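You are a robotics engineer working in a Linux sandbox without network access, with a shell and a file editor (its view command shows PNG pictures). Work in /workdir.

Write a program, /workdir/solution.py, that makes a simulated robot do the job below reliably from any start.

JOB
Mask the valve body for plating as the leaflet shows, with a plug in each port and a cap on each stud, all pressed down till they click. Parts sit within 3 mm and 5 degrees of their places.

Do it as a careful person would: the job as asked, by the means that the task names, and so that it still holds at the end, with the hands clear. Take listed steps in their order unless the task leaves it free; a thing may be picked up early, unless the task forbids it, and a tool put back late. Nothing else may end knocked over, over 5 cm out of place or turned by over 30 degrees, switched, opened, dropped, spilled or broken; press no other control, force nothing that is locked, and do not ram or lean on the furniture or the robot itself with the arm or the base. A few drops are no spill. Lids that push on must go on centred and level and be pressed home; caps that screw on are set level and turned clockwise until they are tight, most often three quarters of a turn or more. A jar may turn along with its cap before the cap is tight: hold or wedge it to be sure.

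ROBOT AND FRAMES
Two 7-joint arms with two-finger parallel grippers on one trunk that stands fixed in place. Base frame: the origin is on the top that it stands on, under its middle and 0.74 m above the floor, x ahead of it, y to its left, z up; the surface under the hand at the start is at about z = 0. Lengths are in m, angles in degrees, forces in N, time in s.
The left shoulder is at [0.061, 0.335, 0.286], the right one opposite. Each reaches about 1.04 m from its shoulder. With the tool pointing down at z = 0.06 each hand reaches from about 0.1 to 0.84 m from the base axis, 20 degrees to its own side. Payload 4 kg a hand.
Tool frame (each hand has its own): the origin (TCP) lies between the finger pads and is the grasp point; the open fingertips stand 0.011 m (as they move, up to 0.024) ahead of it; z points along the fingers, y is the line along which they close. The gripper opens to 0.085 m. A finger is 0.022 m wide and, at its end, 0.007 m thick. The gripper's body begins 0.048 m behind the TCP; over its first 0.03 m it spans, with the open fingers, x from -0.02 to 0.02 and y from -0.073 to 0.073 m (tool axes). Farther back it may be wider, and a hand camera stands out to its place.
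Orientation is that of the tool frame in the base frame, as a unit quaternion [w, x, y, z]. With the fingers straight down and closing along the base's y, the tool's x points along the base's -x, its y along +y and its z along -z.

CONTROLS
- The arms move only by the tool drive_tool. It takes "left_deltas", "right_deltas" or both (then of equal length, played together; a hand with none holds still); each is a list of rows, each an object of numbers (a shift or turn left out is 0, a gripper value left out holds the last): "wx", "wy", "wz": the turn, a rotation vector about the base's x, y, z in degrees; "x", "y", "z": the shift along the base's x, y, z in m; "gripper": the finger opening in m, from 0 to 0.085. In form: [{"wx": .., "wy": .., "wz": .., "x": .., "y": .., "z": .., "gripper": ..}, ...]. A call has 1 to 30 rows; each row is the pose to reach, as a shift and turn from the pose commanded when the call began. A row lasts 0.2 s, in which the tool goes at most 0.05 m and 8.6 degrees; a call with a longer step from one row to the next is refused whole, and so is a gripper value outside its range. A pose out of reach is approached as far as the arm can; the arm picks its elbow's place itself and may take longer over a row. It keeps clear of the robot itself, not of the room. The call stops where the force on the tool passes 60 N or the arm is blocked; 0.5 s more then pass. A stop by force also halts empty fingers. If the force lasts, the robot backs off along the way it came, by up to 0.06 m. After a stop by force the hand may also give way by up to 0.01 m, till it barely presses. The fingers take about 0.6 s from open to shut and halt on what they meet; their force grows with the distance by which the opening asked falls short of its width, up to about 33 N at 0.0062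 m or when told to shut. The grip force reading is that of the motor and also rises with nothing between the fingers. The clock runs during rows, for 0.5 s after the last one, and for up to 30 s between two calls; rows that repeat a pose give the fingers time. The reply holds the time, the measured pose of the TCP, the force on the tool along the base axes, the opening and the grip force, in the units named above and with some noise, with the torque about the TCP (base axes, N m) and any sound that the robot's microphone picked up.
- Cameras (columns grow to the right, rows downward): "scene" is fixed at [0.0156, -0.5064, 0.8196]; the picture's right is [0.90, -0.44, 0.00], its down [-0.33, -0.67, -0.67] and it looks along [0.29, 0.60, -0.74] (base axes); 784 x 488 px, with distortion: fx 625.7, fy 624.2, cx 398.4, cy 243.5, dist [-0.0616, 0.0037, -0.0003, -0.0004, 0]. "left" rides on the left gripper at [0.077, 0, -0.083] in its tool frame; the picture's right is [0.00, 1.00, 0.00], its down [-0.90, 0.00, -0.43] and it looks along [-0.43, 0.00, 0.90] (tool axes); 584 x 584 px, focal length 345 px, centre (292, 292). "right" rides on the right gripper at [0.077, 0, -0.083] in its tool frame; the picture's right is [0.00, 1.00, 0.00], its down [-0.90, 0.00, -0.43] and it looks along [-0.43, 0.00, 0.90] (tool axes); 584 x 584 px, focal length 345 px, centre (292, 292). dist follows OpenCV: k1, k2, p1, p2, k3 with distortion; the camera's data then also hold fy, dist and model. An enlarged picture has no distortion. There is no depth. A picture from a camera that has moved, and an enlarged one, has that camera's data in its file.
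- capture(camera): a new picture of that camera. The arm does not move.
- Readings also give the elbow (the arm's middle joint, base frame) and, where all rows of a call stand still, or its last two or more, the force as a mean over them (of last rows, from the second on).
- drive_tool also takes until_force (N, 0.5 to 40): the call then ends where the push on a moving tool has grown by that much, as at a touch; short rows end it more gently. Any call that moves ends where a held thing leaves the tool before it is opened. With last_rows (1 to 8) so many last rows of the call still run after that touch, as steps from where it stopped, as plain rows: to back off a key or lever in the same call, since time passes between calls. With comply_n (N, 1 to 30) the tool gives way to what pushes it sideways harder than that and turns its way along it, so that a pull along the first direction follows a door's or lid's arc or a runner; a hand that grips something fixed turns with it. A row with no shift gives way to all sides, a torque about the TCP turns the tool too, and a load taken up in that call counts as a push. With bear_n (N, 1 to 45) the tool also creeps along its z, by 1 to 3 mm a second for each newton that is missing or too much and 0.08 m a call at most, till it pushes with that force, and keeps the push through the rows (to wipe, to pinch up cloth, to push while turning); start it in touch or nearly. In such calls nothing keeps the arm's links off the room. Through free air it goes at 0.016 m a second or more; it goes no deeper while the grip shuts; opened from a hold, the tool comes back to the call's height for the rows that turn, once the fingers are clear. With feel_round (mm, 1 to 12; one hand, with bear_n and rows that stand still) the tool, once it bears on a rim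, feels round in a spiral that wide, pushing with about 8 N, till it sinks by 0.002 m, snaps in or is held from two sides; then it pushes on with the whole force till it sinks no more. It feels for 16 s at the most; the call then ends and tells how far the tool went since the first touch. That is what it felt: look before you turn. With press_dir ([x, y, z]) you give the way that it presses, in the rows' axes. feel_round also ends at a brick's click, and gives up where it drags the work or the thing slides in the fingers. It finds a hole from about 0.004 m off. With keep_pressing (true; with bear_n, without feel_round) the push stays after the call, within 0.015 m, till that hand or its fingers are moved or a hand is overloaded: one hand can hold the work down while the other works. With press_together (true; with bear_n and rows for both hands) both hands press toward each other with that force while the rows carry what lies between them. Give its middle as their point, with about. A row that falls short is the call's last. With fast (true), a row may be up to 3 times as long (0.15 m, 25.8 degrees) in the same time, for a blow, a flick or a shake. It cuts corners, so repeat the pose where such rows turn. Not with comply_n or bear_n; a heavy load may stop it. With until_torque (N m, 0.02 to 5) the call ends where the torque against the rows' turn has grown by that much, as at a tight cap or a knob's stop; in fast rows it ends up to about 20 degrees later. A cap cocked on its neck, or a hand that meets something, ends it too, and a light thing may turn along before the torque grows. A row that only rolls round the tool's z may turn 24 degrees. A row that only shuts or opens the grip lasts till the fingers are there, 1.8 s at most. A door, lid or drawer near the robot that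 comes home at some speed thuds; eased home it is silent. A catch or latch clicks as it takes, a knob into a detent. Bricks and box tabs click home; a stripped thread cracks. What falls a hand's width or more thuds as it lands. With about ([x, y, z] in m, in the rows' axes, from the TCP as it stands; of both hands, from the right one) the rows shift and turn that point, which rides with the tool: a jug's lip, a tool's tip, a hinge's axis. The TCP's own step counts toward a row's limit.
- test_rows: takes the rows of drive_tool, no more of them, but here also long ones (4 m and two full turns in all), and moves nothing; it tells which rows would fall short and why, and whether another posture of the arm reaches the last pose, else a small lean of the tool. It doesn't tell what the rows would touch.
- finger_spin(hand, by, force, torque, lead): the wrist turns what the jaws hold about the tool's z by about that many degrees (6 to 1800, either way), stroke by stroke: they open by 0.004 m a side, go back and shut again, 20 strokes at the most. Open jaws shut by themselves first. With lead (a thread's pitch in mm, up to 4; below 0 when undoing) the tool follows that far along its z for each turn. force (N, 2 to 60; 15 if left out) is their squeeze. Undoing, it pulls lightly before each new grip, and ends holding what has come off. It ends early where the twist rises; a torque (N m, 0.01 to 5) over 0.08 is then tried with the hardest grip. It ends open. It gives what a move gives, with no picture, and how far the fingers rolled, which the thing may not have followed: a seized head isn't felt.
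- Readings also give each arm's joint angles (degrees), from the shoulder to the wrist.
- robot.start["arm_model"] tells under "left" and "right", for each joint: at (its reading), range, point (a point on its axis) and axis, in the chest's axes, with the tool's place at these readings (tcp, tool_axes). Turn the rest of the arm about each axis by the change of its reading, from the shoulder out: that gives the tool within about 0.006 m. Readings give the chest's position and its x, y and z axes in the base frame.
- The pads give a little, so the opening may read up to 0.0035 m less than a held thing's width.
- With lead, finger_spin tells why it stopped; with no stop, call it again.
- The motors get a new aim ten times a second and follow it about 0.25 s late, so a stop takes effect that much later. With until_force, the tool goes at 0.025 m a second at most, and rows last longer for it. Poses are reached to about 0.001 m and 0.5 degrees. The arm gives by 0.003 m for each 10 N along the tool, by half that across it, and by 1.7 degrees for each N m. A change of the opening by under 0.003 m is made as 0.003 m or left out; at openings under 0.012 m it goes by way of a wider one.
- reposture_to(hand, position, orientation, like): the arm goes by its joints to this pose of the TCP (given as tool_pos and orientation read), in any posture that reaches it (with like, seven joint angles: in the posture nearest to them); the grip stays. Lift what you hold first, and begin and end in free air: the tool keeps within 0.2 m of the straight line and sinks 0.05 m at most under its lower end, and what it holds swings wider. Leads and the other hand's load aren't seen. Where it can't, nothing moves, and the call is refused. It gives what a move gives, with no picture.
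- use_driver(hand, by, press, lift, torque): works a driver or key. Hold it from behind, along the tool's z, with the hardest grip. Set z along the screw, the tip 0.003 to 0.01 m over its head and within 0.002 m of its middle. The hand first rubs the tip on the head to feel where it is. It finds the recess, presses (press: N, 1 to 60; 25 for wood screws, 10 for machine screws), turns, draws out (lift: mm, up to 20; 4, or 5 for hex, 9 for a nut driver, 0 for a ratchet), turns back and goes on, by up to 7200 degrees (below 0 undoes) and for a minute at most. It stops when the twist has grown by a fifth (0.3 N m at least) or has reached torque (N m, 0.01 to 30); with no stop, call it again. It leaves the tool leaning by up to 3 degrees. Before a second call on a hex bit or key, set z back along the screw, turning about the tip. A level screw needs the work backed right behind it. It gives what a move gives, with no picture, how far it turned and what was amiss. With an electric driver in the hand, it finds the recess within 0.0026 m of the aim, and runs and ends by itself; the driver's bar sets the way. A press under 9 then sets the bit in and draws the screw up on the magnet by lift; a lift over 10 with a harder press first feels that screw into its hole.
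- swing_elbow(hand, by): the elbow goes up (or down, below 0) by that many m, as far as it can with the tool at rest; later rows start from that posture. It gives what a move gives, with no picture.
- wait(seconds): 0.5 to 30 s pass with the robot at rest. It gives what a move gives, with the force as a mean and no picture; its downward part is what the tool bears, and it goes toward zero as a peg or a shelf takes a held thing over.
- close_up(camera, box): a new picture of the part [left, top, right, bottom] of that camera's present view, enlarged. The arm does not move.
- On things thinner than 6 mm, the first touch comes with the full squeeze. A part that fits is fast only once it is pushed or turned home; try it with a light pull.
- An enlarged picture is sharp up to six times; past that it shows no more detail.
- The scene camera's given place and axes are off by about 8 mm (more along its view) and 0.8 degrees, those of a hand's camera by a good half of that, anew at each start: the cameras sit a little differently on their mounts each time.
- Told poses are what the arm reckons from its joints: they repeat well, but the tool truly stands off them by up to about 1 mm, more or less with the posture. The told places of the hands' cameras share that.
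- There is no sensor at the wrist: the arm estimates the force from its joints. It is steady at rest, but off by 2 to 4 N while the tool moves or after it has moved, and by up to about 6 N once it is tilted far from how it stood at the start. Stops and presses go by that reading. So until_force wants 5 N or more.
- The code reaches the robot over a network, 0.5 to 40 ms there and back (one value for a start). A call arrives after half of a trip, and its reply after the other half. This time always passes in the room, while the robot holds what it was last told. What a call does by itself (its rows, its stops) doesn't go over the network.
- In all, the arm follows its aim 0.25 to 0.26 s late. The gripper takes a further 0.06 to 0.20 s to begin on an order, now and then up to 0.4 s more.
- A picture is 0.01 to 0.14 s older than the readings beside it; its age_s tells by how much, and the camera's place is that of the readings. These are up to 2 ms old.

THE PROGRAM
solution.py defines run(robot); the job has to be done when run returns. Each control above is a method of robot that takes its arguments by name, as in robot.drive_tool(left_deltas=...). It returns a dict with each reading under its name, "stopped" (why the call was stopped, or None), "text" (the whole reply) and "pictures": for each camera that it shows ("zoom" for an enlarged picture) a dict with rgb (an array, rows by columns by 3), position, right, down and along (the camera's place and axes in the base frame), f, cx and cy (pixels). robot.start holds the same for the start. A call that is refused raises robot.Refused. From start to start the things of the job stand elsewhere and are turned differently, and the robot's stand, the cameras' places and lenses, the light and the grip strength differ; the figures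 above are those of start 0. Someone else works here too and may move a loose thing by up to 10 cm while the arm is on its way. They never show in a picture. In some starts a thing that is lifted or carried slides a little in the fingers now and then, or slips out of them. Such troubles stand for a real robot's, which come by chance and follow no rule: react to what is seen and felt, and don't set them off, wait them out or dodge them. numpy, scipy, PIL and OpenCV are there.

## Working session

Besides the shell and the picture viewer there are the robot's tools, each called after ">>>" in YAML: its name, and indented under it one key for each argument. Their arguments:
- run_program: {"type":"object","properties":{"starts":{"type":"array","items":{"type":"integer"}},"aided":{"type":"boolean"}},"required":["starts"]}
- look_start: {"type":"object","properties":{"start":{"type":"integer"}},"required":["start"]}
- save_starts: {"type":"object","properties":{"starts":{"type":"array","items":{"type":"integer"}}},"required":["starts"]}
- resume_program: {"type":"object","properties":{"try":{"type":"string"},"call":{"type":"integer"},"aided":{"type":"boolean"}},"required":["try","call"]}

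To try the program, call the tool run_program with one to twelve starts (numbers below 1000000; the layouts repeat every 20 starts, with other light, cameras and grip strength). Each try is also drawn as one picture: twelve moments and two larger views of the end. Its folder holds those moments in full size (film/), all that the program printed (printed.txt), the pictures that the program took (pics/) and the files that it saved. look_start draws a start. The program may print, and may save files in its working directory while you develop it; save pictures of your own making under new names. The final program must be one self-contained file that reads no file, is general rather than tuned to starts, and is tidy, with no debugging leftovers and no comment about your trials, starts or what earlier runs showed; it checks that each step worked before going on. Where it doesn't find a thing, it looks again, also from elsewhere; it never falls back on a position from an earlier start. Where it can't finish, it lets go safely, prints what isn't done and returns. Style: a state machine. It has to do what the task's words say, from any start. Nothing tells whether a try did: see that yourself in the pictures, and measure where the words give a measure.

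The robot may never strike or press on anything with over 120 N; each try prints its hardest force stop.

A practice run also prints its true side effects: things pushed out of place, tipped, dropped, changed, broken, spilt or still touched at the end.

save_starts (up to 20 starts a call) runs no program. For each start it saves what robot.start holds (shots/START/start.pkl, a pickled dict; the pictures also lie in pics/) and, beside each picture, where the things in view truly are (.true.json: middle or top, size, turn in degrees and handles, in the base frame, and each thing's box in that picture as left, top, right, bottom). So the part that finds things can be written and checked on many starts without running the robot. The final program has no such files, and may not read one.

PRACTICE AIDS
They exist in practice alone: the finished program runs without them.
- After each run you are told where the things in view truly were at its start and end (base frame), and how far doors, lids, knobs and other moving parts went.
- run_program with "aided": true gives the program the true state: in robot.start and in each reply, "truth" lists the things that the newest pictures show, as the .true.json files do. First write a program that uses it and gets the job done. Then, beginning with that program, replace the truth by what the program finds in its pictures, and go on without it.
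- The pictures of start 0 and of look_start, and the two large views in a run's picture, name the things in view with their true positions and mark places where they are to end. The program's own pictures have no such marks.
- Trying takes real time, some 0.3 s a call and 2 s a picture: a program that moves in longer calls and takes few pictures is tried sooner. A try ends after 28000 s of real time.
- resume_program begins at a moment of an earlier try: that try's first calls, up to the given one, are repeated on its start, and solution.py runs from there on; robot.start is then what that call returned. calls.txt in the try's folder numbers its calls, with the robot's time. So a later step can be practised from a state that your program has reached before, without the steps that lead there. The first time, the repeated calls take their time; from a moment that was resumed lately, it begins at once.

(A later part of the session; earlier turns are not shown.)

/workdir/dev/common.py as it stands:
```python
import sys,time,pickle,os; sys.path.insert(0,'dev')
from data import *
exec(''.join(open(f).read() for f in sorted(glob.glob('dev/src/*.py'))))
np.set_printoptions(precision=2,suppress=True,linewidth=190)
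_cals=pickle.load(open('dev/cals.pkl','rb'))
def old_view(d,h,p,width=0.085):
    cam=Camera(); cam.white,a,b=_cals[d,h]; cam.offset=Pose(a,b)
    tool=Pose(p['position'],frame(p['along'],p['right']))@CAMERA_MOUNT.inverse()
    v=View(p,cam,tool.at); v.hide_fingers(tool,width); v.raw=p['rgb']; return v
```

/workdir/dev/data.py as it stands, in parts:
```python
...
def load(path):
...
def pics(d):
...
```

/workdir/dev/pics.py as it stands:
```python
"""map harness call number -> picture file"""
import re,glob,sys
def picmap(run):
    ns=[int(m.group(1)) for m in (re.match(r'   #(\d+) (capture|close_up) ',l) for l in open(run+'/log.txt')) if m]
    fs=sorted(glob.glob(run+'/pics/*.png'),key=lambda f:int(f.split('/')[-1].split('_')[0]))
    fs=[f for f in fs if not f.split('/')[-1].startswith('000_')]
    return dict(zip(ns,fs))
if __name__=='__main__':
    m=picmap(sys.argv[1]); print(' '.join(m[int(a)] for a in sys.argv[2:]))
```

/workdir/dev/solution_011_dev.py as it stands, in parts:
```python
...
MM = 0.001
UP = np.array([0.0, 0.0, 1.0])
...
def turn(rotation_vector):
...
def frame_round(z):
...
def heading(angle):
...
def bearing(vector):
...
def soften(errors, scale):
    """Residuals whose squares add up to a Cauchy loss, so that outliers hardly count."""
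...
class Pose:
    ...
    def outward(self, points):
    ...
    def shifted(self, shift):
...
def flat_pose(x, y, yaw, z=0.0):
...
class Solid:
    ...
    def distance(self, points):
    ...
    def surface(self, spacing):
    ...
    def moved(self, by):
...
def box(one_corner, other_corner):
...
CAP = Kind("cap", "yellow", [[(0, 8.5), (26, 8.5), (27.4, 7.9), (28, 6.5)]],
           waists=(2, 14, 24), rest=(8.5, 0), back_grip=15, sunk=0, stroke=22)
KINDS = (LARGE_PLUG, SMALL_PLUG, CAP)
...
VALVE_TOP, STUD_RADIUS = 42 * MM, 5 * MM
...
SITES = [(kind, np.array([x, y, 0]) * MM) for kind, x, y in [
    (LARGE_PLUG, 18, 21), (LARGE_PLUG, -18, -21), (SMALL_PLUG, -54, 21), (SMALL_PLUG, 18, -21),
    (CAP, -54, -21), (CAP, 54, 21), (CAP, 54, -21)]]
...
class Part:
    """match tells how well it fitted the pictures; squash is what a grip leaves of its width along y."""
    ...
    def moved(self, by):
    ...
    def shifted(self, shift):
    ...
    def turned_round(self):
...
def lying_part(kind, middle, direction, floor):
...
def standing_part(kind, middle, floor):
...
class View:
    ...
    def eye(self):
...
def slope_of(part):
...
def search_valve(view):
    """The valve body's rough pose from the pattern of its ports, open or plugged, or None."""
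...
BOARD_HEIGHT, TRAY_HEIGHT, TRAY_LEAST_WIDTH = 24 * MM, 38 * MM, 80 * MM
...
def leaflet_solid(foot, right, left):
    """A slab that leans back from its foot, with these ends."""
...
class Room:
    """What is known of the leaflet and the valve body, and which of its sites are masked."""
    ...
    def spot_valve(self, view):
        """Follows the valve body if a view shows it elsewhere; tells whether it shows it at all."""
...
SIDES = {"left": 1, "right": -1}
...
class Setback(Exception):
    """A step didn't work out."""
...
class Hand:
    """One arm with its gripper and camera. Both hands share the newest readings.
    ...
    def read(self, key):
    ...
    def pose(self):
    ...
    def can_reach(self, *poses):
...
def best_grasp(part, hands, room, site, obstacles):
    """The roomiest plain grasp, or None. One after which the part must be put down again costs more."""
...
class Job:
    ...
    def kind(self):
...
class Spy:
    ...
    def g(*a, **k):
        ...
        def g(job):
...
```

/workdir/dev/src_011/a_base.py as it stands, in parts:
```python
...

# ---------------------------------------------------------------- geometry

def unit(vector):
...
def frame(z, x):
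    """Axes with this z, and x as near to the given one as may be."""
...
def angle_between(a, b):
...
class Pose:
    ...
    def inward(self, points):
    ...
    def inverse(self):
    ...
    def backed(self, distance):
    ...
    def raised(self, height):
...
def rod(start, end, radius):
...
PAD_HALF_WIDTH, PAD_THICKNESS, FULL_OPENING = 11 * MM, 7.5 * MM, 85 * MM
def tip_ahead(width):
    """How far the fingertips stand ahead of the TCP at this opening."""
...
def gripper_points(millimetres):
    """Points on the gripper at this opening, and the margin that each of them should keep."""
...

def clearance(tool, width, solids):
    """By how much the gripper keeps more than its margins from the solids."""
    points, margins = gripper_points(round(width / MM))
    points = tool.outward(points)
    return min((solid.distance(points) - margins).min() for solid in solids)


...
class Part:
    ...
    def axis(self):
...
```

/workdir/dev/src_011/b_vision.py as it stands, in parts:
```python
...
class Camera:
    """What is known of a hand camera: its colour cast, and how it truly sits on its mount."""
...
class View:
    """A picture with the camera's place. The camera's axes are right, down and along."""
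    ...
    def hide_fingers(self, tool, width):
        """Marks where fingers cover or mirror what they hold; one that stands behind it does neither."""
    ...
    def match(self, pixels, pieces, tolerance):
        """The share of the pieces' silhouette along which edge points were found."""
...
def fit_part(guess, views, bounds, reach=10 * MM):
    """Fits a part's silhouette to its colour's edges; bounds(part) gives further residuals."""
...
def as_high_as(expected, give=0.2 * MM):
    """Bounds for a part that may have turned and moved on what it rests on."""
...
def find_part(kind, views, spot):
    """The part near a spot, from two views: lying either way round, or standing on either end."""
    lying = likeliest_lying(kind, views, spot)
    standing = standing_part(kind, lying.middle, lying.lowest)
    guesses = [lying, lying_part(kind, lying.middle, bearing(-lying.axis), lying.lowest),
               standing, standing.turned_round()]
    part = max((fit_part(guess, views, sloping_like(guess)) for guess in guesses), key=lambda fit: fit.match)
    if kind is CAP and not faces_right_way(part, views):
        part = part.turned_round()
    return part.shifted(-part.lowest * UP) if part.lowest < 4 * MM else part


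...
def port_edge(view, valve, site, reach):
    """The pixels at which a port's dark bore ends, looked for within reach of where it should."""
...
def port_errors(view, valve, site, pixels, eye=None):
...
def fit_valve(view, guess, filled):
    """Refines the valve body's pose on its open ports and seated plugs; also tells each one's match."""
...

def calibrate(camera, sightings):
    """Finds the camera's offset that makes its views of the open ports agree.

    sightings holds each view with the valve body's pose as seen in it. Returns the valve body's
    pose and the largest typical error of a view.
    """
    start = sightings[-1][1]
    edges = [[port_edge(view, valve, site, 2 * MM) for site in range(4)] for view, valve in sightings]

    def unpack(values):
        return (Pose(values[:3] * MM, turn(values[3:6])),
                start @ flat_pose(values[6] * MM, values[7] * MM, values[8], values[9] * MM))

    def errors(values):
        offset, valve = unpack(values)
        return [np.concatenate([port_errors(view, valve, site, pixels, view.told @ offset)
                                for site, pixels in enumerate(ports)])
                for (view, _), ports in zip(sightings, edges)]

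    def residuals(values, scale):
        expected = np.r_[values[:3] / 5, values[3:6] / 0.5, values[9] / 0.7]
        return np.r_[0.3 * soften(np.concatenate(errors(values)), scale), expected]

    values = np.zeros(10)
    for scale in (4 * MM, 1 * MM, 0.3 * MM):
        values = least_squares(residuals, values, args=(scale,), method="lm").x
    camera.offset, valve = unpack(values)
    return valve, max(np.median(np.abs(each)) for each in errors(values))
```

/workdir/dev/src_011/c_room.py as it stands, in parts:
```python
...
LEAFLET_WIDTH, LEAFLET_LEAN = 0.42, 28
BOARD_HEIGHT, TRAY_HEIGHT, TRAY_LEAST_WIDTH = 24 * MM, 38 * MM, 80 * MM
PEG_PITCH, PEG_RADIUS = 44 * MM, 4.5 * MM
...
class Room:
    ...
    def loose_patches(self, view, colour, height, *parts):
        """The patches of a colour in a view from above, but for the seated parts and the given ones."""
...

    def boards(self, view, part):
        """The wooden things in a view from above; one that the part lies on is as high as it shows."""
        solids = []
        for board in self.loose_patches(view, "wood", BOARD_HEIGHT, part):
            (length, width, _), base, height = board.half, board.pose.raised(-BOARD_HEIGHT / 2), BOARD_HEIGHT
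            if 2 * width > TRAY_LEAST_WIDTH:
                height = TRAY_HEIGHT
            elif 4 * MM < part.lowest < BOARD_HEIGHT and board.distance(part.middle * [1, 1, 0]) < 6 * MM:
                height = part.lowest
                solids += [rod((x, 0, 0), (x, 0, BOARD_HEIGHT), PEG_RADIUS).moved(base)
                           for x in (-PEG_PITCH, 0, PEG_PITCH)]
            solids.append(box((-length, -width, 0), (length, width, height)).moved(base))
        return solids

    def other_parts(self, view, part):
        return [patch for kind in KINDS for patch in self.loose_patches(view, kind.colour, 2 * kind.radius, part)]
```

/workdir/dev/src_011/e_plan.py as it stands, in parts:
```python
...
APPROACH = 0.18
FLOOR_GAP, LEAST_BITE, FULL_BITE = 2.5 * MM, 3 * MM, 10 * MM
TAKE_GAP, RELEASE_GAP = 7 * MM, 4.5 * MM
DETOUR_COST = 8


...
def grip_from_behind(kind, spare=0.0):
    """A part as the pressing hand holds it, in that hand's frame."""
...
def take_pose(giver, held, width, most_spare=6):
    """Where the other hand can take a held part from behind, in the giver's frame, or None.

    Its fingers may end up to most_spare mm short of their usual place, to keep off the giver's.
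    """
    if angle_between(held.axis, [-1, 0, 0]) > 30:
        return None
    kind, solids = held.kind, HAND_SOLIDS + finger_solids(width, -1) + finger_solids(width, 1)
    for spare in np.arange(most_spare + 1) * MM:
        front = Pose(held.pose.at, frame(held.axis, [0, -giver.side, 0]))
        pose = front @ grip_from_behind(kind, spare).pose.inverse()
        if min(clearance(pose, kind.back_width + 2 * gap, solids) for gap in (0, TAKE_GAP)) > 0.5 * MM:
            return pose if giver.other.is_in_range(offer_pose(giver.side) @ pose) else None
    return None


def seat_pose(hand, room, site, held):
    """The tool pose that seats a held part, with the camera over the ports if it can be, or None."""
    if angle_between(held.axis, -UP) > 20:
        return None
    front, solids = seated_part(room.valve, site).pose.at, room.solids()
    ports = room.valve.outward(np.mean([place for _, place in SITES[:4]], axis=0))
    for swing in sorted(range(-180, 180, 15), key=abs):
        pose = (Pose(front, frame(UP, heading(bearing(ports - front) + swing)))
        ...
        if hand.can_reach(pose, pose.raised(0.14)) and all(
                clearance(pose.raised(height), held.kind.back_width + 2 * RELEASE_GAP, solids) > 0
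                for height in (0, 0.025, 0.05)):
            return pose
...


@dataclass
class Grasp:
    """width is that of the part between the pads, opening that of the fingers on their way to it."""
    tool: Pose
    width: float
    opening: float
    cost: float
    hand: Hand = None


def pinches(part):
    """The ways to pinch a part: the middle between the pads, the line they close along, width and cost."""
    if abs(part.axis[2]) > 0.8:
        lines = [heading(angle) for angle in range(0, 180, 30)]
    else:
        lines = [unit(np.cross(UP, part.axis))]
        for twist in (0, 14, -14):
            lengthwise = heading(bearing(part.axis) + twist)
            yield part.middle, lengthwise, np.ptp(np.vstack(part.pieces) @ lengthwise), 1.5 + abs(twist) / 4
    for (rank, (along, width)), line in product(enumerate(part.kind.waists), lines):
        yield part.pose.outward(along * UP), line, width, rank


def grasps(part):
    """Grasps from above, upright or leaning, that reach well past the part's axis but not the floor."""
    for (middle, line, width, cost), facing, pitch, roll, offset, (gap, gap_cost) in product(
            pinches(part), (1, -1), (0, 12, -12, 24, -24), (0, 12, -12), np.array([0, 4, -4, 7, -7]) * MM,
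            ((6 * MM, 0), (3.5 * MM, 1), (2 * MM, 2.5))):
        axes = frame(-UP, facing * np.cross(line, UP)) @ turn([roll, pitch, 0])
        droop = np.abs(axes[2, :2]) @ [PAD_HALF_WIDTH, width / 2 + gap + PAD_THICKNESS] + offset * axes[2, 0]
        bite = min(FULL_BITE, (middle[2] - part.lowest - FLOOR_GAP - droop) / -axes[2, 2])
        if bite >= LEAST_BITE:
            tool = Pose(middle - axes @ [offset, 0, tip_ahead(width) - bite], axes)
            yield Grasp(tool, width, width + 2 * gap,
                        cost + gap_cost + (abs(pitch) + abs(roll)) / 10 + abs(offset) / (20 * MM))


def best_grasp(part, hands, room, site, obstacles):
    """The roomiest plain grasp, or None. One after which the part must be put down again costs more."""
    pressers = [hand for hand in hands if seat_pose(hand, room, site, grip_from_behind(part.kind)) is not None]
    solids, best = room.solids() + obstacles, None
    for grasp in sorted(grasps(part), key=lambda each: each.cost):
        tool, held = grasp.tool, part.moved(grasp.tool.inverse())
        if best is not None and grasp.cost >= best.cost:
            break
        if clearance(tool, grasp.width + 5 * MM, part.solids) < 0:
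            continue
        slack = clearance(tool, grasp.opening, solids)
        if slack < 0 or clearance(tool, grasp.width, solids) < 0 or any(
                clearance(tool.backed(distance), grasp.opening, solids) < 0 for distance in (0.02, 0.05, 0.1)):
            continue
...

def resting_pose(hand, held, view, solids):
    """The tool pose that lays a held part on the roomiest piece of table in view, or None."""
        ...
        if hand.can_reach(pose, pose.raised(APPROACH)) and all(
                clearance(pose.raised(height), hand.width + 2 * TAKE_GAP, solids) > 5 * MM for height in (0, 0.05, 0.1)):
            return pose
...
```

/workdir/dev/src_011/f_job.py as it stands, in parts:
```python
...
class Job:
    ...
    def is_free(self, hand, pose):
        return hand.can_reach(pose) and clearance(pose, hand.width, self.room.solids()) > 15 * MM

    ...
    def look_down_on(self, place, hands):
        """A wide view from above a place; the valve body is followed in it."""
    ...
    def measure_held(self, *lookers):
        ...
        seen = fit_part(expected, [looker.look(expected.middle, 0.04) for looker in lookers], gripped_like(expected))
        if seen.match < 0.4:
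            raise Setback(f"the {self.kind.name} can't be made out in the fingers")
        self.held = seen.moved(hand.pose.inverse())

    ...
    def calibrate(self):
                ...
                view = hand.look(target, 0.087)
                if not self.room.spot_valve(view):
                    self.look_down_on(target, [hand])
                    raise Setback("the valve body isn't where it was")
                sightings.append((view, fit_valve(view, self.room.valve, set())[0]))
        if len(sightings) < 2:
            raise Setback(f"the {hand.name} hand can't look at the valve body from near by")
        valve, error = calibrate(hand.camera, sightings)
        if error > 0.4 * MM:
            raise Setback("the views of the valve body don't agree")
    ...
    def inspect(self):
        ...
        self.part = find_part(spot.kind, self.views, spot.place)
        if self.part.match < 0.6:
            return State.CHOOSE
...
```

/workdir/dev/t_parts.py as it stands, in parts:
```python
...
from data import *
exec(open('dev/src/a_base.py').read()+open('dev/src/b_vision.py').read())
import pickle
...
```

```bash
cd /workdir && grep -h "find_part" runs/011*/log.txt | grep -o " m[01]\.[0-9]*" | sort | uniq -c | tr '\n' ' '; echo; grep "find_part.* m0\.[0-7]" runs/011*/log.txt; echo HELD; grep -h "HELD" runs/011*/log.txt | grep -o " m[01]\.[0-9]" | sort | uniq -c | tr '\n' ' '; echo; echo PRE; grep -h -A2 "^== PICK" runs/011*/log.txt >/dev/null; cat > dev/replay.py <<'E'
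exec(open('dev/common.py').read())
from pics import picmap
class Replay:
    """Views of a recorded run by call number."""
    def __init__(s,run,fresh=False):
        s.run=run; s.start,s.calls=pickle.load(open(run+'/calls.pkl','rb')); s.pics=picmap(run); s.log=open(run+'/log.txt').read().split('\n')
        s.cams={}
        for n,(w,a,b) in pickle.load(open(run+'/cams.pkl','rb')).items():
            c=s.cams[n]=Camera(); c.white=w
            if not fresh: c.offset=Pose(a,b)
    def hands(s,n):
        r=dict(s.start)
        for name,k,reply in s.calls[:n]:
            if name in('drive_tool','reposture_to') and isinstance(reply,dict): r.update(reply)
        L,R=[Hand(None,x,r) for x in SIDES]; L.other,R.other=R,L
        for h in (L,R): h.camera=s.cams[h.name]
        return {'left':L,'right':R}
    def view(s,n):
        h=s.hands(n)[s.calls[n-1][1]['camera']]; p=load(s.pics[n]); v=View(p,h.camera,h.pose.at); v.raw=p['rgb']
        for o in (h,h.other):
            if np.linalg.norm(o.pose.at-h.pose.at)<0.2: v.hide_fingers(o.pose,o.width)
        return v
    def blocks(s,state):
        """[(header, [lines])] of one state"""
        out=[];cur=None
        for l in s.log:
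            if l.startswith('=='):
                cur=[] if l.split()[1]==state else None
                if cur is not None: out.append((l,cur))
            elif cur is not None: cur.append(l)
        return out
import re
def looks(lines): return [int(m.group(1)) for m in (re.match(r'   #(\d+) (capture|close_up) ',l) for l in lines) if m]
def nums(l): return [float(x) for x in re.findall(r'-?\d+\.\d*',l)]
E
python3 - <<'E'
p='dev/src/b_vision.py'; s=open(p).read()
a=s.index('def calibrate(')
s=s[:a]+'''def calibrate(camera, sightings):
    """Finds the camera's offset that makes its views of the open ports agree.

    sightings holds each view with the valve body's rough pose as seen in it. Returns the valve
    body's pose and the largest typical error of a view.
    """
    views, guesses = zip(*sightings)
    start, values = guesses[-1], np.zeros(10)

    def unpack(values):
        return (Pose(values[:3] * MM, turn(values[3:6])),
                start @ flat_pose(values[6] * MM, values[7] * MM, values[8], values[9] * MM))

    def errors(values):
        offset, valve = unpack(values)
        return [np.concatenate([port_errors(view, valve, site, pixels, view.told @ offset)
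                                for site, pixels in enumerate(ports)])
                for view, ports in zip(views, edges)]

    def residuals(values, scale):
        expected = np.r_[values[:3] / 5, values[3:6] / 0.5, values[9] / 0.7]
        return np.r_[0.3 * soften(np.concatenate(errors(values)), scale), expected]

    for scales in [(4 * MM, 1 * MM), (1 * MM, 0.3 * MM), (0.3 * MM,)]:
        fits = [fit_valve(view, guess, set())[0] for view, guess in zip(views, guesses)]
        edges = [[port_edge(view, fit, site, 2 * MM) for site in range(4)] for view, fit in zip(views, fits)]
        for scale in scales:
            values = least_squares(residuals, values, args=(scale,), method="lm").x
        camera.offset, valve = unpack(values)
        guesses = [valve] * len(views)
    return valve, max(np.median(np.abs(each)) for each in errors(values))
'''
open(p,'w').write(s)
p='dev/src/f_job.py'; s=open(p).read()
assert 'sightings.append((view, fit_valve(view, self.room.valve, set())[0]))' in s
s=s.replace('sightings.append((view, fit_valve(view, self.room.valve, set())[0]))','sightings.append((view, self.room.valve))')
open(p,'w').write(s)
E
cat > dev/t_cal.py <<'E'
exec(open('dev/replay.py').read())
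for d in sorted(glob.glob('runs/011*')):
    r=Replay(d,True)
    for head,lines in r.blocks('CALIBRATE'):
        for c in r.cams.values(): c.offset=Camera().offset
        vs=[r.view(n) for n in looks(lines)]; gs=[nums(l) for l in lines if 'search_valve' in l]
        valve,err=calibrate(vs[0].camera,[(v,flat_pose(g[0]*MM,g[1]*MM,g[3],VALVE_TOP)) for v,g in zip(vs,gs)])
        print(d[-2:],[l for l in lines if 'calibrate [' in l][0][13:-7],'|',valve.at*1e3,'%.1f err %.2f'%(bearing(valve.axes[:,0]),err*1e3),vs[0].camera.offset.at*1e3)
E
python3 dev/t_cal.py
```

```text
      1  m0.31       1  m0.64       1  m0.66       2  m0.67       1  m0.80       3  m0.81       1  m0.82       1  m0.86       2  m0.87       1  m0.88       1  m0.90       2  m0.91       1  m0.92       5  m0.93       6  m0.94       4  m0.95      11  m0.96       6  m0.97      12  m0.98      12  m0.99      38  m1.00 
runs/011_start25/log.txt:   find_part large plug m0.67 mid [345.97  -8.64  10.4 ] axis [-0.41 -0.88 -0.23] low 0.0 (0.6s)
runs/011_start28/log.txt:   find_part large plug m0.66 mid [193.72 136.2   10.34] axis [ 0.63 -0.74 -0.24] low 0.0 (0.6s)
runs/011_start33/log.txt:   find_part large plug m0.67 mid [286.63  57.28  10.33] axis [-0.18 -0.95 -0.24] low 0.0 (0.6s)
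runs/011_start37/log.txt:   find_part large plug m0.31 mid [ 318.81 -412.23   11.89] axis [-0.03 -1.    0.06] low 0.0 (0.6s)
runs/011_start39/log.txt:   find_part small plug m0.64 mid [323.98 136.31   8.47] axis [-0.05  0.99 -0.13] low 0.0 (0.6s)
HELD
      1  m0.4      11  m0.5      18  m0.6      25  m0.7      38  m0.8     107  m0.9      52  m1.0 
PRE
22 [ 236.6  -123.43   41.58] yaw -52.7 err 0.44 off [-1.99  3.76 12.9 ] | [ 236.73 -123.26   41.56] -52.7 err 0.16 [-1.62  3.37 14.58]
22 [ 236.71 -123.55   41.65] yaw -52.9 err 0.37 off [-0.66  4.04 12.29] | [ 236.87 -123.27   41.58] -52.8 err 0.19 [-0.14  3.69 14.51]
22 [ 236.15 -123.58   41.43] yaw -52.4 err 0.26 off [5.08 1.25 8.29] | [ 236.17 -123.55   41.52] -52.5 err 0.23 [5.2  1.25 8.61]
23 [180.12 -80.05  41.96] yaw 18.8 err 0.31 off [ -0.18  -1.4  -10.41] | [180.28 -80.09  41.44] 18.8 err 0.25 [  0.1   -1.47 -11.69]
23 [179.37 -81.24  41.39] yaw 18.7 err 0.30 off [ 1.27 -0.06  4.77] | [179.38 -81.24  41.3 ] 18.7 err 0.27 [ 1.32 -0.11  4.89]
24 [260.69 -59.82  41.4 ] yaw -90.1 err 0.22 off [-0.65 -1.28  1.12] | [260.69 -59.81  41.41] -90.1 err 0.21 [-0.61 -1.27  1.12]
24 [260.72 -59.96  41.06] yaw -90.1 err 0.18 off [-0.68 -3.28  0.77] | [260.74 -59.96  41.33] -90.1 err 0.19 [-0.62 -3.27  0.54]
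25 [259.39  39.72  41.42] yaw -90.0 err 0.21 off [-1.26 -1.87  4.14] | [259.39  39.72  41.4 ] -90.0 err 0.19 [-1.33 -1.86  4.12]
25 [260.12  39.19  41.21] yaw -89.5 err 0.29 off [1.01 4.16 2.94] | [260.13  39.18  41.18] -89.4 err 0.27 [1.04 4.17 2.95]
26 [286.59  94.32  41.51] yaw -143.2 err 0.17 off [-2.44 -4.11 -8.17] | [286.59  94.32  41.6 ] -143.1 err 0.19 [-2.47 -4.09 -8.25]
26 [286.69  94.07  41.6 ] yaw -143.1 err 0.16 off [  0.86  -0.83 -10.75] | [286.69  94.11  41.84] -143.1 err 0.16 [  1.    -0.72 -11.18]
27 [293.75 -57.43  41.9 ] yaw 178.4 err 0.22 off [  4.77   4.3  -10.37] | [293.72 -57.35  41.72] 178.5 err 0.18 [  4.69   4.25 -11.07]
27 [294.19 -56.63  41.15] yaw 177.9 err 0.17 off [ 1.97 -2.83  1.07] | [294.18 -56.62  41.16] 177.9 err 0.18 [ 2.02 -2.87  1.07]
28 [310.27  -2.46  41.35] yaw -145.1 err 0.20 off [-0.53  2.57  4.7 ] | [310.26  -2.47  41.32] -145.1 err 0.19 [-0.48  2.59  4.75]
28 [310.35  -2.12  41.96] yaw -144.5 err 0.24 off [ -0.24   6.41 -10.15] | [310.26  -1.95  41.49] -144.6 err 0.15 [ -0.13   6.27 -11.31]
29 [238.92  69.73  41.47] yaw -2.3 err 0.19 off [1.04 0.88 2.02] | [238.92  69.72  41.42] -2.3 err 0.17 [1.02 0.82 2.1 ]
29 [239.17  69.83  41.63] yaw -2.2 err 0.15 off [ 0.34  0.65 -3.3 ] | [239.18  69.85  41.84] -2.2 err 0.17 [ 0.45  0.68 -3.45]
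33 [159.18  -2.98  41.74] yaw 151.2 err 0.26 off [ 3.98  2.98 -9.74] | [159.2   -2.91  41.85] 151.2 err 0.20 [  4.02   3.28 -10.44]
33 [159.06  -3.55  41.83] yaw 150.7 err 0.15 off [-3.08 -2.66  1.99] | [159.06  -3.55  41.84] 150.6 err 0.14 [-3.06 -2.61  2.01]
37 [ 229.25 -294.71   41.59] yaw -180.0 err 0.20 off [ 1.06 -3.59  2.62] | [ 229.27 -294.72   41.55] -180.0 err 0.19 [ 1.07 -3.62  2.63]
37 [ 229.16 -294.3    41.76] yaw 180.0 err 0.23 off [ 1.48  1.46 -2.09] | [ 229.17 -294.31   41.73] 180.0 err 0.20 [ 1.54  1.45 -2.05]
38 [320.56  77.07  41.23] yaw -176.5 err 0.25 off [ 0.74  2.02 -4.06] | [320.54  77.06  41.29] -176.5 err 0.25 [ 0.58  2.02 -4.08]
38 [320.66  77.13  41.33] yaw -176.8 err 0.21 off [-3.73 -4.38 -4.54] | [320.66  77.12  41.29] -176.8 err 0.19 [-3.78 -4.39 -4.49]
39 [ 335.31 -150.62   40.96] yaw -95.7 err 0.24 off [ 2.1  -1.8   4.63] | [ 335.31 -150.61   40.91] -95.7 err 0.23 [ 2.07 -1.81  4.64]
39 [ 335.44 -150.16   42.02] yaw -96.4 err 0.19 off [-2.33  2.95 -3.05] | [ 335.44 -150.15   42.04] -96.4 err 0.20 [-2.31  2.93 -3.  ]
```

```bash
cd /workdir && cat > dev/t_cal2.py <<'E'
exec(open('dev/replay.py').read())
for d in ['runs/011_start22','runs/011_start27','runs/011_start29','runs/011_start25']:
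    r=Replay(d)
    head,lines=r.blocks('CALIBRATE')[0]; vs=[r.view(n) for n in looks(lines)]; cam=vs[0].camera; true=cam.offset
    for extra in (-30,-22,-16,16,22,30):
        # pretend the mount is off by 'extra' mm along the view
        for v in vs: v.told0=getattr(v,'told0',v.told); v.told=v.told0@true@Pose(-extra*MM*UP,np.eye(3))
        cam.offset=Camera().offset
        gs=[search_valve(v) for v in vs]; ok=[(v,g) for v,g in zip(vs,gs) if g is not None]
        if len(ok)>=2:
            valve,err=calibrate(cam,ok); print(d[-2:],extra,len(ok),valve.at*1e3,'err %.2f'%(err*1e3),cam.offset.at*1e3)
        else: print(d[-2:],extra,len(ok))
E
python3 dev/t_cal2.py; grep -B3 "HELD.* m0\.[45]" runs/011*/log.txt | grep "close_up\|HELD" | sed 's/runs.011_//;s/.log.txt//' | cut -c1-110
```

```text
22 -30 1
22 -22 3 [ 236.71 -123.21   41.65] err 0.17 [ -0.89  -0.16 -19.47]
22 -16 4 [ 236.73 -123.24   41.38] err 0.15 [ -0.77  -0.54 -13.36]
22 16 4 [ 236.74 -123.24   41.6 ] err 0.16 [-0.83 -0.58 18.25]
22 22 2 [ 236.55 -123.23   42.41] err 0.16 [-0.09  0.07 23.45]
22 30 1
27 -30 1
27 -22 3 [291.97 -18.74  42.12] err 0.94 [-0.62 -3.91  5.2 ]
27 -16 4 [293.73 -57.33  41.68] err 0.19 [ -0.17  -0.06 -16.61]
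27 16 4 [293.76 -57.36  41.88] err 0.18 [-0.17 -0.12 14.92]
27 22 4 [293.77 -57.36  41.95] err 0.18 [-0.21 -0.09 20.82]
27 30 2 [293.73 -57.23  42.47] err 0.24 [-0.19  0.44 26.61]
29 -30 0
29 -22 2 [238.86  69.67  41.61] err 0.14 [  0.31   0.07 -21.91]
29 -16 4 [238.91  69.72  41.29] err 0.15 [ -0.02   0.04 -15.66]
29 16 4 [238.93  69.71  41.53] err 0.18 [-0.07  0.07 15.88]
29 22 3 [239.11  69.69  42.17] err 0.15 [-0.72 -0.27 21.09]
29 30 2 [238.99  69.6   42.49] err 0.18 [-0.2   0.27 28.01]
25 -30 0
25 -22 2 [259.28  39.67  41.61] err 0.19 [  0.15   0.29 -21.76]
25 -16 4 [259.39  39.7   41.28] err 0.19 [ -0.35   0.09 -15.75]
25 16 4 [259.41  39.71  41.49] err 0.21 [-0.37  0.1  15.82]
25 22 4 [259.42  39.71  41.54] err 0.23 [-0.35  0.1  21.73]
25 30 1
start24-   #340 close_up left
start24:   measure_held HELD front [ 0.27 -0.11 39.56] axis [-0.01  0.   -1.  ] m0.55 (0.0s)
start25-   #66 close_up left
start25-   #67 close_up right
start25:   measure_held HELD front [ 4.33  0.25 13.49] axis [-0.97 -0.02  0.22] m0.59 (0.1s)
start25-   #73 close_up left
start25-   #74 close_up right
start25:   measure_held HELD front [ 0.52  1.79 49.8 ] axis [-0.04 -0.02 -1.  ] m0.58 (0.1s)
start25-   #161 close_up left
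start25-   #162 close_up right
start25:   measure_held HELD front [ 0.32  0.6  49.48] axis [-0.03 -0.01 -1.  ] m0.59 (0.1s)
start25-   #251 close_up left
start25-   #252 close_up right
start25:   measure_held HELD front [ 0.31  1.85 38.38] axis [-0.01  0.   -1.  ] m0.50 (0.1s)
start25-   #302 close_up left
start25-   #303 close_up right
start25:   measure_held HELD front [ 0.88  0.5  39.82] axis [-0.08 -0.01 -1.  ] m0.48 (0.1s)
start37-   #364 close_up left
start37:   measure_held HELD front [-0.63 -0.39 39.99] axis [-0.01 -0.01 -1.  ] m0.53 (0.0s)
start39-   #85 close_up left
start39-   #86 close_up right
start39:   measure_held HELD front [-0.11  0.06 48.59] axis [ 0.01 -0.   -1.  ] m0.58 (0.1s)
start39-   #291 close_up left
start39-   #292 close_up right
start39:   measure_held HELD front [-0.37  0.24 51.09] axis [-0.01  0.01 -1.  ] m0.54 (0.1s)
start39-   #341 close_up left
start39-   #342 close_up right
start39:   measure_held HELD front [-2.1   0.75 39.59] axis [ 0.    0.01 -1.  ] m0.55 (0.1s)
start39-   #435 close_up left
start39-   #436 close_up right
start39:   measure_held HELD front [ 0.26  0.44 39.89] axis [ 0.07  0.01 -1.  ] m0.59 (0.1s)
start39-   #443 close_up right
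start39:   measure_held HELD front [ 0.54  0.56 41.14] axis [ 0.06  0.05 -1.  ] m0.59 (0.1s)
```

```bash
cd /workdir && cat > dev/t_odd.py <<'E'
exec(open('dev/common.py').read())
rng=np.random.default_rng(int(sys.argv[1])); N=int(sys.argv[2])
L,R=[Hand(None,n,{}) for n in SIDES]; L.other,R.other=R,L
def gap(part,solids):
    pts=np.vstack([np.linspace(p[:32],p[-32:],8).reshape(-1,3) if len(p)==64 else p for p in part.pieces]+[s.surface(3*MM) for s in part.solids[1:]])
    return min(s.distance(pts).min() for s in solids)
def slide(part,direction,solids):
    for k in range(200):
        n=part.shifted(direction*0.5*MM)
        if gap(n,solids)<0: return part
        part=n
    return None
res={}
for i in range(N):
    room=Room(); room.valve=flat_pose(0.24,0.03,rng.uniform(0,360),VALVE_TOP); room.leaflet=leaflet_solid(flat_pose(0.43,0,0),-.21,.21)
    site=rng.integers(7); room.filled=set(range(site)); kind=SITES[site][0]
    bp=flat_pose(0.25,-0.16,rng.uniform(-20,20)); h=rng.choice([0.014,0.022])
    true=[box((-.07,-.025,0),(.07,.025,h)).moved(bp)]; boards=[box((-.072,-.027,0),(.072,.027,BOARD_HEIGHT)).moved(bp)]
    mode=['lean board','by board','lean valve','by valve','on valve','stand'][i%6]
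    base=bp if 'board' in mode else flat_pose(*room.valve.at[:2],bearing(room.valve.axes[:,0]))
    solids=true+room.solids(); s=rng.choice([-1,1]); out=base.axes[:,1]*s; start=base.outward([rng.uniform(-.06,.06),s*0.072 if 'valve' in mode else s*0.055,0])
    if mode.startswith('lean'):
        sl=np.radians(rng.uniform(25,70)); up=heading(bearing(-out)+rng.uniform(-25,25))*np.cos(sl)+UP*np.sin(sl)
        part=Part(kind,Pose(start-up*kind.length/2,frame_round(up)))
        if rng.random()<.5: part=part.turned_round()
        part=slide(part.shifted(-part.lowest*UP),-out,solids)
    elif mode.startswith('by'): part=slide(lying_part(kind,start,rng.uniform(0,360),0),-out,solids)
    elif mode=='on valve':
        for k in range(500):
            part=lying_part(kind,room.valve.outward([rng.uniform(-.065,.065),rng.uniform(-.035,.035),0]),rng.uniform(0,360),VALVE_TOP+0.0005)
            if gap(part,solids)>0: break
    else:
        part=standing_part(kind,start,0)
        if kind is not CAP or rng.random()<.5: part=part.turned_round()
        part=slide(part,-out,solids)
    if part is None or gap(part,solids)<0: continue
    t=time.time(); g=best_grasp(part,[R,L],room,site,boards)
    res.setdefault(mode,[]).append(g is not None)
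    if g is None: print('NONE',i,mode,kind.name,'slope %.0f'%slope_of(part),'h',h,'rel %.0f'%((bearing(part.axis)-bearing(out)+180)%360-180),'%.0fs'%(time.time()-t),flush=True)
print({k:'%d/%d'%(sum(v),len(v)) for k,v in res.items()})
E
(OMP_NUM_THREADS=1 python3 dev/t_odd.py 1 42 > /tmp/o1.txt &  OMP_NUM_THREADS=1 python3 dev/t_odd.py 2 42 > /tmp/o2.txt; wait); cat /tmp/o1.txt /tmp/o2.txt
```

```text
NONE 6 lean board cap slope -56 h 0.022 rel 14 4s
NONE 12 lean board cap slope 44 h 0.014 rel 160 7s
NONE 15 by valve small plug slope -8 h 0.022 rel -70 2s
NONE 17 stand small plug slope -90 h 0.014 rel 17 13s
NONE 18 lean board large plug slope 52 h 0.022 rel -159 4s
NONE 21 by valve cap slope 0 h 0.022 rel 51 3s
NONE 22 on valve cap slope 0 h 0.014 rel 107 3s
NONE 23 stand small plug slope -90 h 0.022 rel -162 13s
NONE 24 lean board cap slope -47 h 0.014 rel 24 6s
NONE 25 by board small plug slope -8 h 0.022 rel 98 2s
NONE 39 by valve cap slope 0 h 0.014 rel -58 3s
{'lean board': '3/7', 'by board': '6/7', 'lean valve': '7/7', 'by valve': '4/7', 'on valve': '6/7', 'stand': '5/7'}
NONE 0 lean board large plug slope -58 h 0.014 rel -16 8s
NONE 1 by board large plug slope -13 h 0.014 rel 59 2s
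NONE 3 by valve cap slope 0 h 0.022 rel 59 3s
NONE 9 by valve cap slope 0 h 0.014 rel -92 3s
NONE 15 by valve small plug slope -7 h 0.014 rel 79 2s
NONE 17 stand small plug slope -90 h 0.022 rel -133 13s
NONE 21 by valve cap slope 0 h 0.014 rel 63 3s
NONE 25 by board large plug slope -13 h 0.022 rel -122 4s
NONE 30 lean board small plug slope 69 h 0.014 rel 172 10s
NONE 31 by board cap slope 0 h 0.014 rel 84 3s
NONE 33 by valve cap slope 0 h 0.014 rel -65 2s
NONE 36 lean board cap slope -39 h 0.014 rel 16 8s
NONE 41 stand cap slope -90 h 0.014 rel 10 9s
{'lean board': '4/7', 'by board': '4/7', 'lean valve': '7/7', 'by valve': '2/7', 'on valve': '7/7', 'stand': '5/7'}
```

```bash
cd /workdir && python3 - <<'E'
def sub(f,a,b,n=1):
    p='dev/src/'+f; s=open(p).read(); assert s.count(a)==n,(f,a,s.count(a))
    open(p,'w').write(s.replace(a,b))
def between(f,a,b,new):
    p='dev/src/'+f; s=open(p).read(); i=s.index(a); j=s.index(b,i) if b else len(s)
    open(p,'w').write(s[:i]+new+s[j:])
between('a_base.py','def clearance(','# -------','''def is_clear(tool, width, solids, spare=0.0):
    """Whether the gripper keeps its margins from the solids, with so much to spare."""
    points, margins = gripper_points(round(width / MM))
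    points = tool.outward(points)
    return all((solid.distance(points) - margins).min() > spare for solid in solids)


''')
sub('e_plan.py','if min(clearance(pose, kind.back_width + 2 * gap, solids) for gap in (0, TAKE_GAP)) > 0.5 * MM:','if all(is_clear(pose, kind.back_width + 2 * gap, solids, 0.5 * MM) for gap in (0, TAKE_GAP)):')
sub('e_plan.py','clearance(pose.raised(height), held.kind.back_width + 2 * RELEASE_GAP, solids) > 0','is_clear(pose.raised(height), held.kind.back_width + 2 * RELEASE_GAP, solids)')
sub('e_plan.py','clearance(pose.raised(height), hand.width + 2 * TAKE_GAP, solids) > 5 * MM for','is_clear(pose.raised(height), hand.width + 2 * TAKE_GAP, solids, 5 * MM) for')
sub('f_job.py','clearance(pose, hand.width, self.room.solids()) > 15 * MM','is_clear(pose, hand.width, self.room.solids(), 15 * MM)')
between('e_plan.py','def pinches(','def resting_pose','''def pinches(part):
    """The ways to pinch a part: the middle between the pads, the line they close along, width and cost.

    A pinch that goes askew over the whole part is a last resort: it turns the part as it shuts.
    """
    if abs(slope_of(part)) > 75:
        lines = [heading(angle) for angle in range(0, 180, 15)]
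    else:
        lines = [unit(np.cross(UP, part.axis))]
        for twist in range(-60, 61, 15):
            askew = heading(bearing(part.axis) + twist)
            yield part.middle, askew, np.ptp(np.vstack(part.pieces) @ askew), 1.5 + abs(twist) / 4 + abs(part.axis[2])
    for (rank, (along, width)), line in product(enumerate(part.kind.waists), lines):
        yield part.pose.outward(along * UP), line, width, rank


def grasps(part):
    """Grasps from above, upright or leaning, that reach well past the part's axis but not the floor."""
    floor = part.lowest + FLOOR_GAP
    for (middle, line, width, cost), facing, pitch, roll in product(
            pinches(part), (1, -1), (0, 12, -12, 24, -24), (0, 12, -12)):
        axes = frame(-UP, facing * np.cross(line, UP)) @ turn([roll, pitch, 0])
        for offset, (gap, gap_cost) in product(np.array([0, 4, -4, 7, -7]) * MM, GAPS):
            droop = np.abs(axes[2, :2]) @ [PAD_HALF_WIDTH, width / 2 + gap + PAD_THICKNESS] + offset * axes[2, 0]
            deepest = min(FULL_BITE, (middle[2] - floor - droop) / -axes[2, 2])
            for rank, bite in enumerate(np.arange(deepest, LEAST_BITE, -3 * MM)):
                tool = Pose(middle - axes @ [offset, 0, tip_ahead(width) - bite], axes)
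                yield Grasp(tool, width, width + 2 * gap,
                            cost + gap_cost + 3 * rank + (abs(pitch) + abs(roll)) / 10 + abs(offset) / (20 * MM))


def best_grasp(part, hands, room, site, obstacles):
    """The roomiest plain grasp, or None. One after which the part must be put down again costs more."""
    pressers = [hand for hand in hands if seat_pose(hand, room, site, grip_from_behind(part.kind)) is not None]
    solids, best = sorted(room.solids() + obstacles, key=lambda solid: solid.distance(part.middle)), None
    for grasp in sorted(grasps(part), key=lambda each: each.cost):
        tool = grasp.tool
        if best is not None and grasp.cost >= best.cost:
            break
        if not (all(is_clear(tool.backed(distance), grasp.opening, solids) for distance in (0, 0.02, 0.05, 0.1))
                and is_clear(tool, grasp.width + 5 * MM, part.solids) and is_clear(tool, grasp.width, solids)):
            continue
        held = part.moved(tool.inverse())
        tightness = sum(not is_clear(tool, grasp.opening, solids, spare * MM) for spare in (0.5, 1.5, 2.5))
        for rank, hand in enumerate(hands):
            if hand.can_reach(tool, tool.backed(APPROACH)):
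                direct = (hand in pressers and angle_between(held.axis, -UP) < 15
                          or hand.other in pressers and take_pose(hand, held, grasp.width, 3) is not None)
                cost = grasp.cost + tightness + 0.5 * rank + DETOUR_COST * (not direct)
                if best is None or cost < best.cost:
                    best = replace(grasp, cost=cost, hand=hand)
    return best


''')
sub('e_plan.py','DETOUR_COST = 8\n','''# The gap between each open finger and the part, and what a narrow one adds to a grasp's cost.
GAPS = [(6 * MM, 0), (3.5 * MM, 1), (2 * MM, 2.5)]
DETOUR_COST = 8
''')
between('c_room.py','    def boards(','    def other_parts','''    def boards(self, view, part):
        """The wooden things in a view from above. A part that rests on one shows how high it is."""
        solids, points = [], np.vstack([solid.surface(3 * MM) for solid in part.solids])
        for board in self.loose_patches(view, "wood", BOARD_HEIGHT, part):
            (length, width, _), base = board.half, board.pose.raised(-BOARD_HEIGHT / 2)
            over = np.all(np.abs(base.inward(points)[:, :2]) < board.half[:2] - 3 * MM, axis=1)
            height = max(LEAST_BOARD_HEIGHT, points[over, 2].min(initial=BOARD_HEIGHT))
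            if 2 * width > TRAY_LEAST_WIDTH:
                height = TRAY_HEIGHT
            solids.append(box((-length, -width, 0), (length, width, height)).moved(base))
            solids += [rod((x, 0, 0), (x, 0, BOARD_HEIGHT), PEG_RADIUS).moved(base) for x in (-PEG_PITCH, 0, PEG_PITCH)]
        return solids

''')
sub('c_room.py','BOARD_HEIGHT, TRAY_HEIGHT, TRAY_LEAST_WIDTH = 24 * MM, 38 * MM, 80 * MM','LEAST_BOARD_HEIGHT, BOARD_HEIGHT, TRAY_HEIGHT, TRAY_LEAST_WIDTH = 14 * MM, 24 * MM, 38 * MM, 80 * MM')
sub('dev/../../t_odd.py'[7:] if False else '../t_odd.py','''    t=time.time(); g=''','''    room.loose_patches=lambda *a: [box((-.071,-.026,0),(.071,.026,BOARD_HEIGHT)).moved(bp)]; boards=room.boards(None,part)
    t=time.time(); g=''')
sub('../t_odd.py',"    if g is None: print(","    if g is not None and g.cost>14: print('  hard',i,mode,kind.name,'cost %.1f w%.0f'%(g.cost,g.width*1e3),part.moved(g.tool.inverse()).axis,'%.0fs'%(time.time()-t))\n    if g is None: print(")
E
(OMP_NUM_THREADS=1 python3 dev/t_odd.py 1 42 > /tmp/o1.txt &  OMP_NUM_THREADS=1 python3 dev/t_odd.py 2 42 > /tmp/o2.txt; wait); cat /tmp/o1.txt /tmp/o2.txt
```

```text
  hard 4 on valve cap cost 15.8 w31 [-0.25 -0.97 -0.05] 1s
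  hard 12 lean board cap cost 15.3 w17 [ 0.72 -0.   -0.69] 3s
NONE 15 by valve small plug slope -8 h 0.022 rel -70 0s
  hard 18 lean board large plug cost 17.0 w12 [ 0.62  0.   -0.79] 2s
  hard 21 by valve cap cost 23.1 w31 [ 0.71 -0.71  0.  ] 0s
NONE 22 on valve cap slope 0 h 0.014 rel 107 1s
NONE 25 by board small plug slope -8 h 0.022 rel 98 0s
  hard 39 by valve cap cost 17.4 w32 [-0.5  -0.87  0.  ] 1s
{'lean board': '7/7', 'by board': '6/7', 'lean valve': '7/7', 'by valve': '6/7', 'on valve': '6/7', 'stand': '7/7'}
  hard 1 by board large plug cost 16.8 w42 [ 0.25 -0.94  0.23] 3s
  hard 3 by valve cap cost 17.4 w32 [ 0.5  -0.87  0.  ] 1s
NONE 9 by valve cap slope 0 h 0.014 rel -92 0s
NONE 15 by valve small plug slope -7 h 0.014 rel 79 0s
  hard 21 by valve cap cost 19.4 w32 [ 0.5  -0.87  0.  ] 0s
  hard 27 by valve large plug cost 17.0 w42 [ 0.2  -0.94  0.28] 1s
  hard 32 lean valve large plug cost 27.0 w23 [ 0.51 -0.18  0.84] 6s
  hard 33 by valve cap cost 18.4 w32 [-0.5  -0.87  0.  ] 0s
  hard 36 lean board cap cost 16.4 w17 [0.78 0.   0.63] 2s
  hard 37 by board large plug cost 14.8 w42 [-0.25 -0.94  0.23] 2s
  hard 39 by valve cap cost 14.6 w31 [ 0.26 -0.97  0.  ] 0s
{'lean board': '7/7', 'by board': '7/7', 'lean valve': '7/7', 'by valve': '5/7', 'on valve': '7/7', 'stand': '7/7'}
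```

```bash
cd /workdir && cat > dev/ed.py <<'E'
def sub(f,a,b,n=1):
    p='dev/src/'+f; s=open(p).read(); assert s.count(a)==n,(f,a,s.count(a))
    open(p,'w').write(s.replace(a,b))
def between(f,a,b,new):
    p='dev/src/'+f; s=open(p).read(); i=s.index(a); j=s.index(b,i) if b else len(s)
    open(p,'w').write(s[:i]+new+s[j:])
E
python3 - <<'E'
exec(open('dev/ed.py').read())
between('e_plan.py','def pinches(','def best_grasp','''@dataclass
class Pinch:
    """A place between the pads and the line they close along; they must reach least_bite past it."""
    middle: np.ndarray
    line: np.ndarray
    width: float
    least_bite: float
    cost: float


def pinches(part):
    """The ways to pinch a part: across it, or end to end. Askew is a last resort, as that turns it."""
    if abs(slope_of(part)) > 75:
        lines = [heading(angle) for angle in range(0, 180, 15)]
    else:
        lines = [unit(np.cross(UP, part.axis))]
        for twist in range(-60, 61, 15):
            line = heading(bearing(part.axis) + twist)
            yield Pinch(part.middle, line, np.ptp(np.vstack(part.pieces) @ line), 0, 2 + abs(twist) / 4)
    for (rank, (along, width)), line in product(enumerate(part.kind.waists), lines):
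        yield Pinch(part.pose.outward(along * UP), line, width, GOOD_BITE, rank)


def grasps(part):
    """Grasps from above, upright or leaning, that reach well past the part's axis but not the floor."""
    floor = part.lowest + FLOOR_GAP
    for pinch, facing, pitch, roll in product(pinches(part), (1, -1), (0, 12, -12, 24, -24), (0, 12, -12)):
        axes = frame(-UP, facing * np.cross(pinch.line, UP)) @ turn([roll, pitch, 0])
        for offset, (gap, gap_cost) in product(np.array([0, 4, -4, 7, -7]) * MM, GAPS):
            opening = pinch.width + 2 * gap
            droop = np.abs(axes[2, :2]) @ [PAD_HALF_WIDTH, opening / 2 + PAD_THICKNESS] + offset * axes[2, 0]
            deepest = min(FULL_BITE, (pinch.middle[2] - floor - droop) / -axes[2, 2])
            cost = pinch.cost + gap_cost + (abs(pitch) + abs(roll)) / 10 + abs(offset) / (20 * MM)
            for rank, bite in enumerate(np.arange(deepest, pinch.least_bite, -3 * MM)):
                tool = Pose(pinch.middle - axes @ [offset, 0, tip_ahead(pinch.width) - bite], axes)
                yield Grasp(tool, pinch.width, opening, cost + 3 * rank + 3 * max(0, GOOD_BITE - bite) / MM)


''')
sub('e_plan.py','FLOOR_GAP, LEAST_BITE, FULL_BITE','FLOOR_GAP, GOOD_BITE, FULL_BITE')
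E
(OMP_NUM_THREADS=1 python3 dev/t_odd.py 1 120 > /tmp/o1.txt &  OMP_NUM_THREADS=1 python3 dev/t_odd.py 2 120 > /tmp/o2.txt; wait); grep -hv hard /tmp/o1.txt /tmp/o2.txt
```

```text
NONE 25 by board small plug slope -8 h 0.022 rel 98 1s
{'lean board': '20/20', 'by board': '19/20', 'lean valve': '20/20', 'by valve': '20/20', 'on valve': '20/20', 'stand': '20/20'}
NONE 76 on valve cap slope 0 h 0.022 rel -142 2s
{'lean board': '20/20', 'by board': '20/20', 'lean valve': '20/20', 'by valve': '20/20', 'on valve': '19/20', 'stand': '20/20'}
```

```bash
cd /workdir && python3 - <<'E'
exec(open('dev/ed.py').read())
sub('e_plan.py','+ abs(offset) / (20 * MM)','+ (offset / (5 * MM)) ** 2')
sub('b_vision.py','''        part = part.turned_round()
    return part.shifted(''','''        part = part.turned_round()
    part.match = np.mean([fit_part(part, [view], as_high_as(part)).match for view in views])
    return part.shifted(''')
sub('f_job.py','if self.part.match < 0.6:','if self.part.match < 0.65:')
sub('f_job.py','''        if seen.match < 0.4:
            raise Setback(f"the {self.kind.name} can't''','''        if seen.match < 0.3:
            raise Setback(f"the {self.kind.name} can't''')
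between('f_job.py','''                if not self.room.spot_valve(view):
                    self.look_down_on(target''','''        valve, error = calibrate''','''                if self.room.spot_valve(view):
                    sightings.append((view, self.room.valve))
                else:
                    self.look_down_on(target, [hand])
        if len(sightings) < 2:
            self.room.valve = None
            raise Setback(f"the {hand.name} hand can't see the valve body from near by")
''')
sub('f_job.py','if error > 0.4 * MM:','if error > 0.45 * MM:')
E
cat > dev/t_find.py <<'E'
exec(open('dev/replay.py').read())
ms=[]
for d in sorted(glob.glob(sys.argv[1]+'*')):
    r=Replay(d)
    for head,lines in r.blocks('INSPECT'):
        f=[l for l in lines if 'find_part' in l]
        if not f: continue
        kind=[k for k in KINDS if 'find_part '+k.name in f[0]][0]; n=nums(f[0]); vs=[r.view(i) for i in looks(lines)[-2:]]
        p=find_part(kind,vs,np.array(n[1:4])*MM+[0.003,0.002,0]); ms.append(p.match)
        if p.match<0.9 or n[0]<0.8 or p.axis@n[4:7]<0.98: print(d,looks(lines)[-2:],kind.name,n[0],'%.2f'%p.match,p.middle*1e3-n[1:4],'%.2f'%(p.axis@n[4:7]))
print(np.sort(ms)[:20])
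E
python3 dev/t_find.py runs/011
```

```text
runs/011_start24 [254, 256] cap 0.91 0.90 [ 0.  0. -0.] 1.00
runs/011_start25 [49, 51] large plug 0.67 1.00 [-0. -0.  0.] 1.00
runs/011_start28 [120, 122] large plug 0.66 1.00 [ 0. -0.  0.] 1.00
runs/011_start33 [48, 50] large plug 0.67 1.00 [-0.  0.  0.] 1.00
runs/011_start37 [50, 52] large plug 0.31 0.30 [ 0.06  0.07 -0.43] 1.00
runs/011_start39 [266, 268] small plug 0.64 0.99 [0. 0. 0.] 1.00
[0.3  0.9  0.9  0.91 0.91 0.93 0.93 0.94 0.94 0.95 0.95 0.95 0.95 0.95 0.95 0.95 0.96 0.96 0.96 0.96]
```

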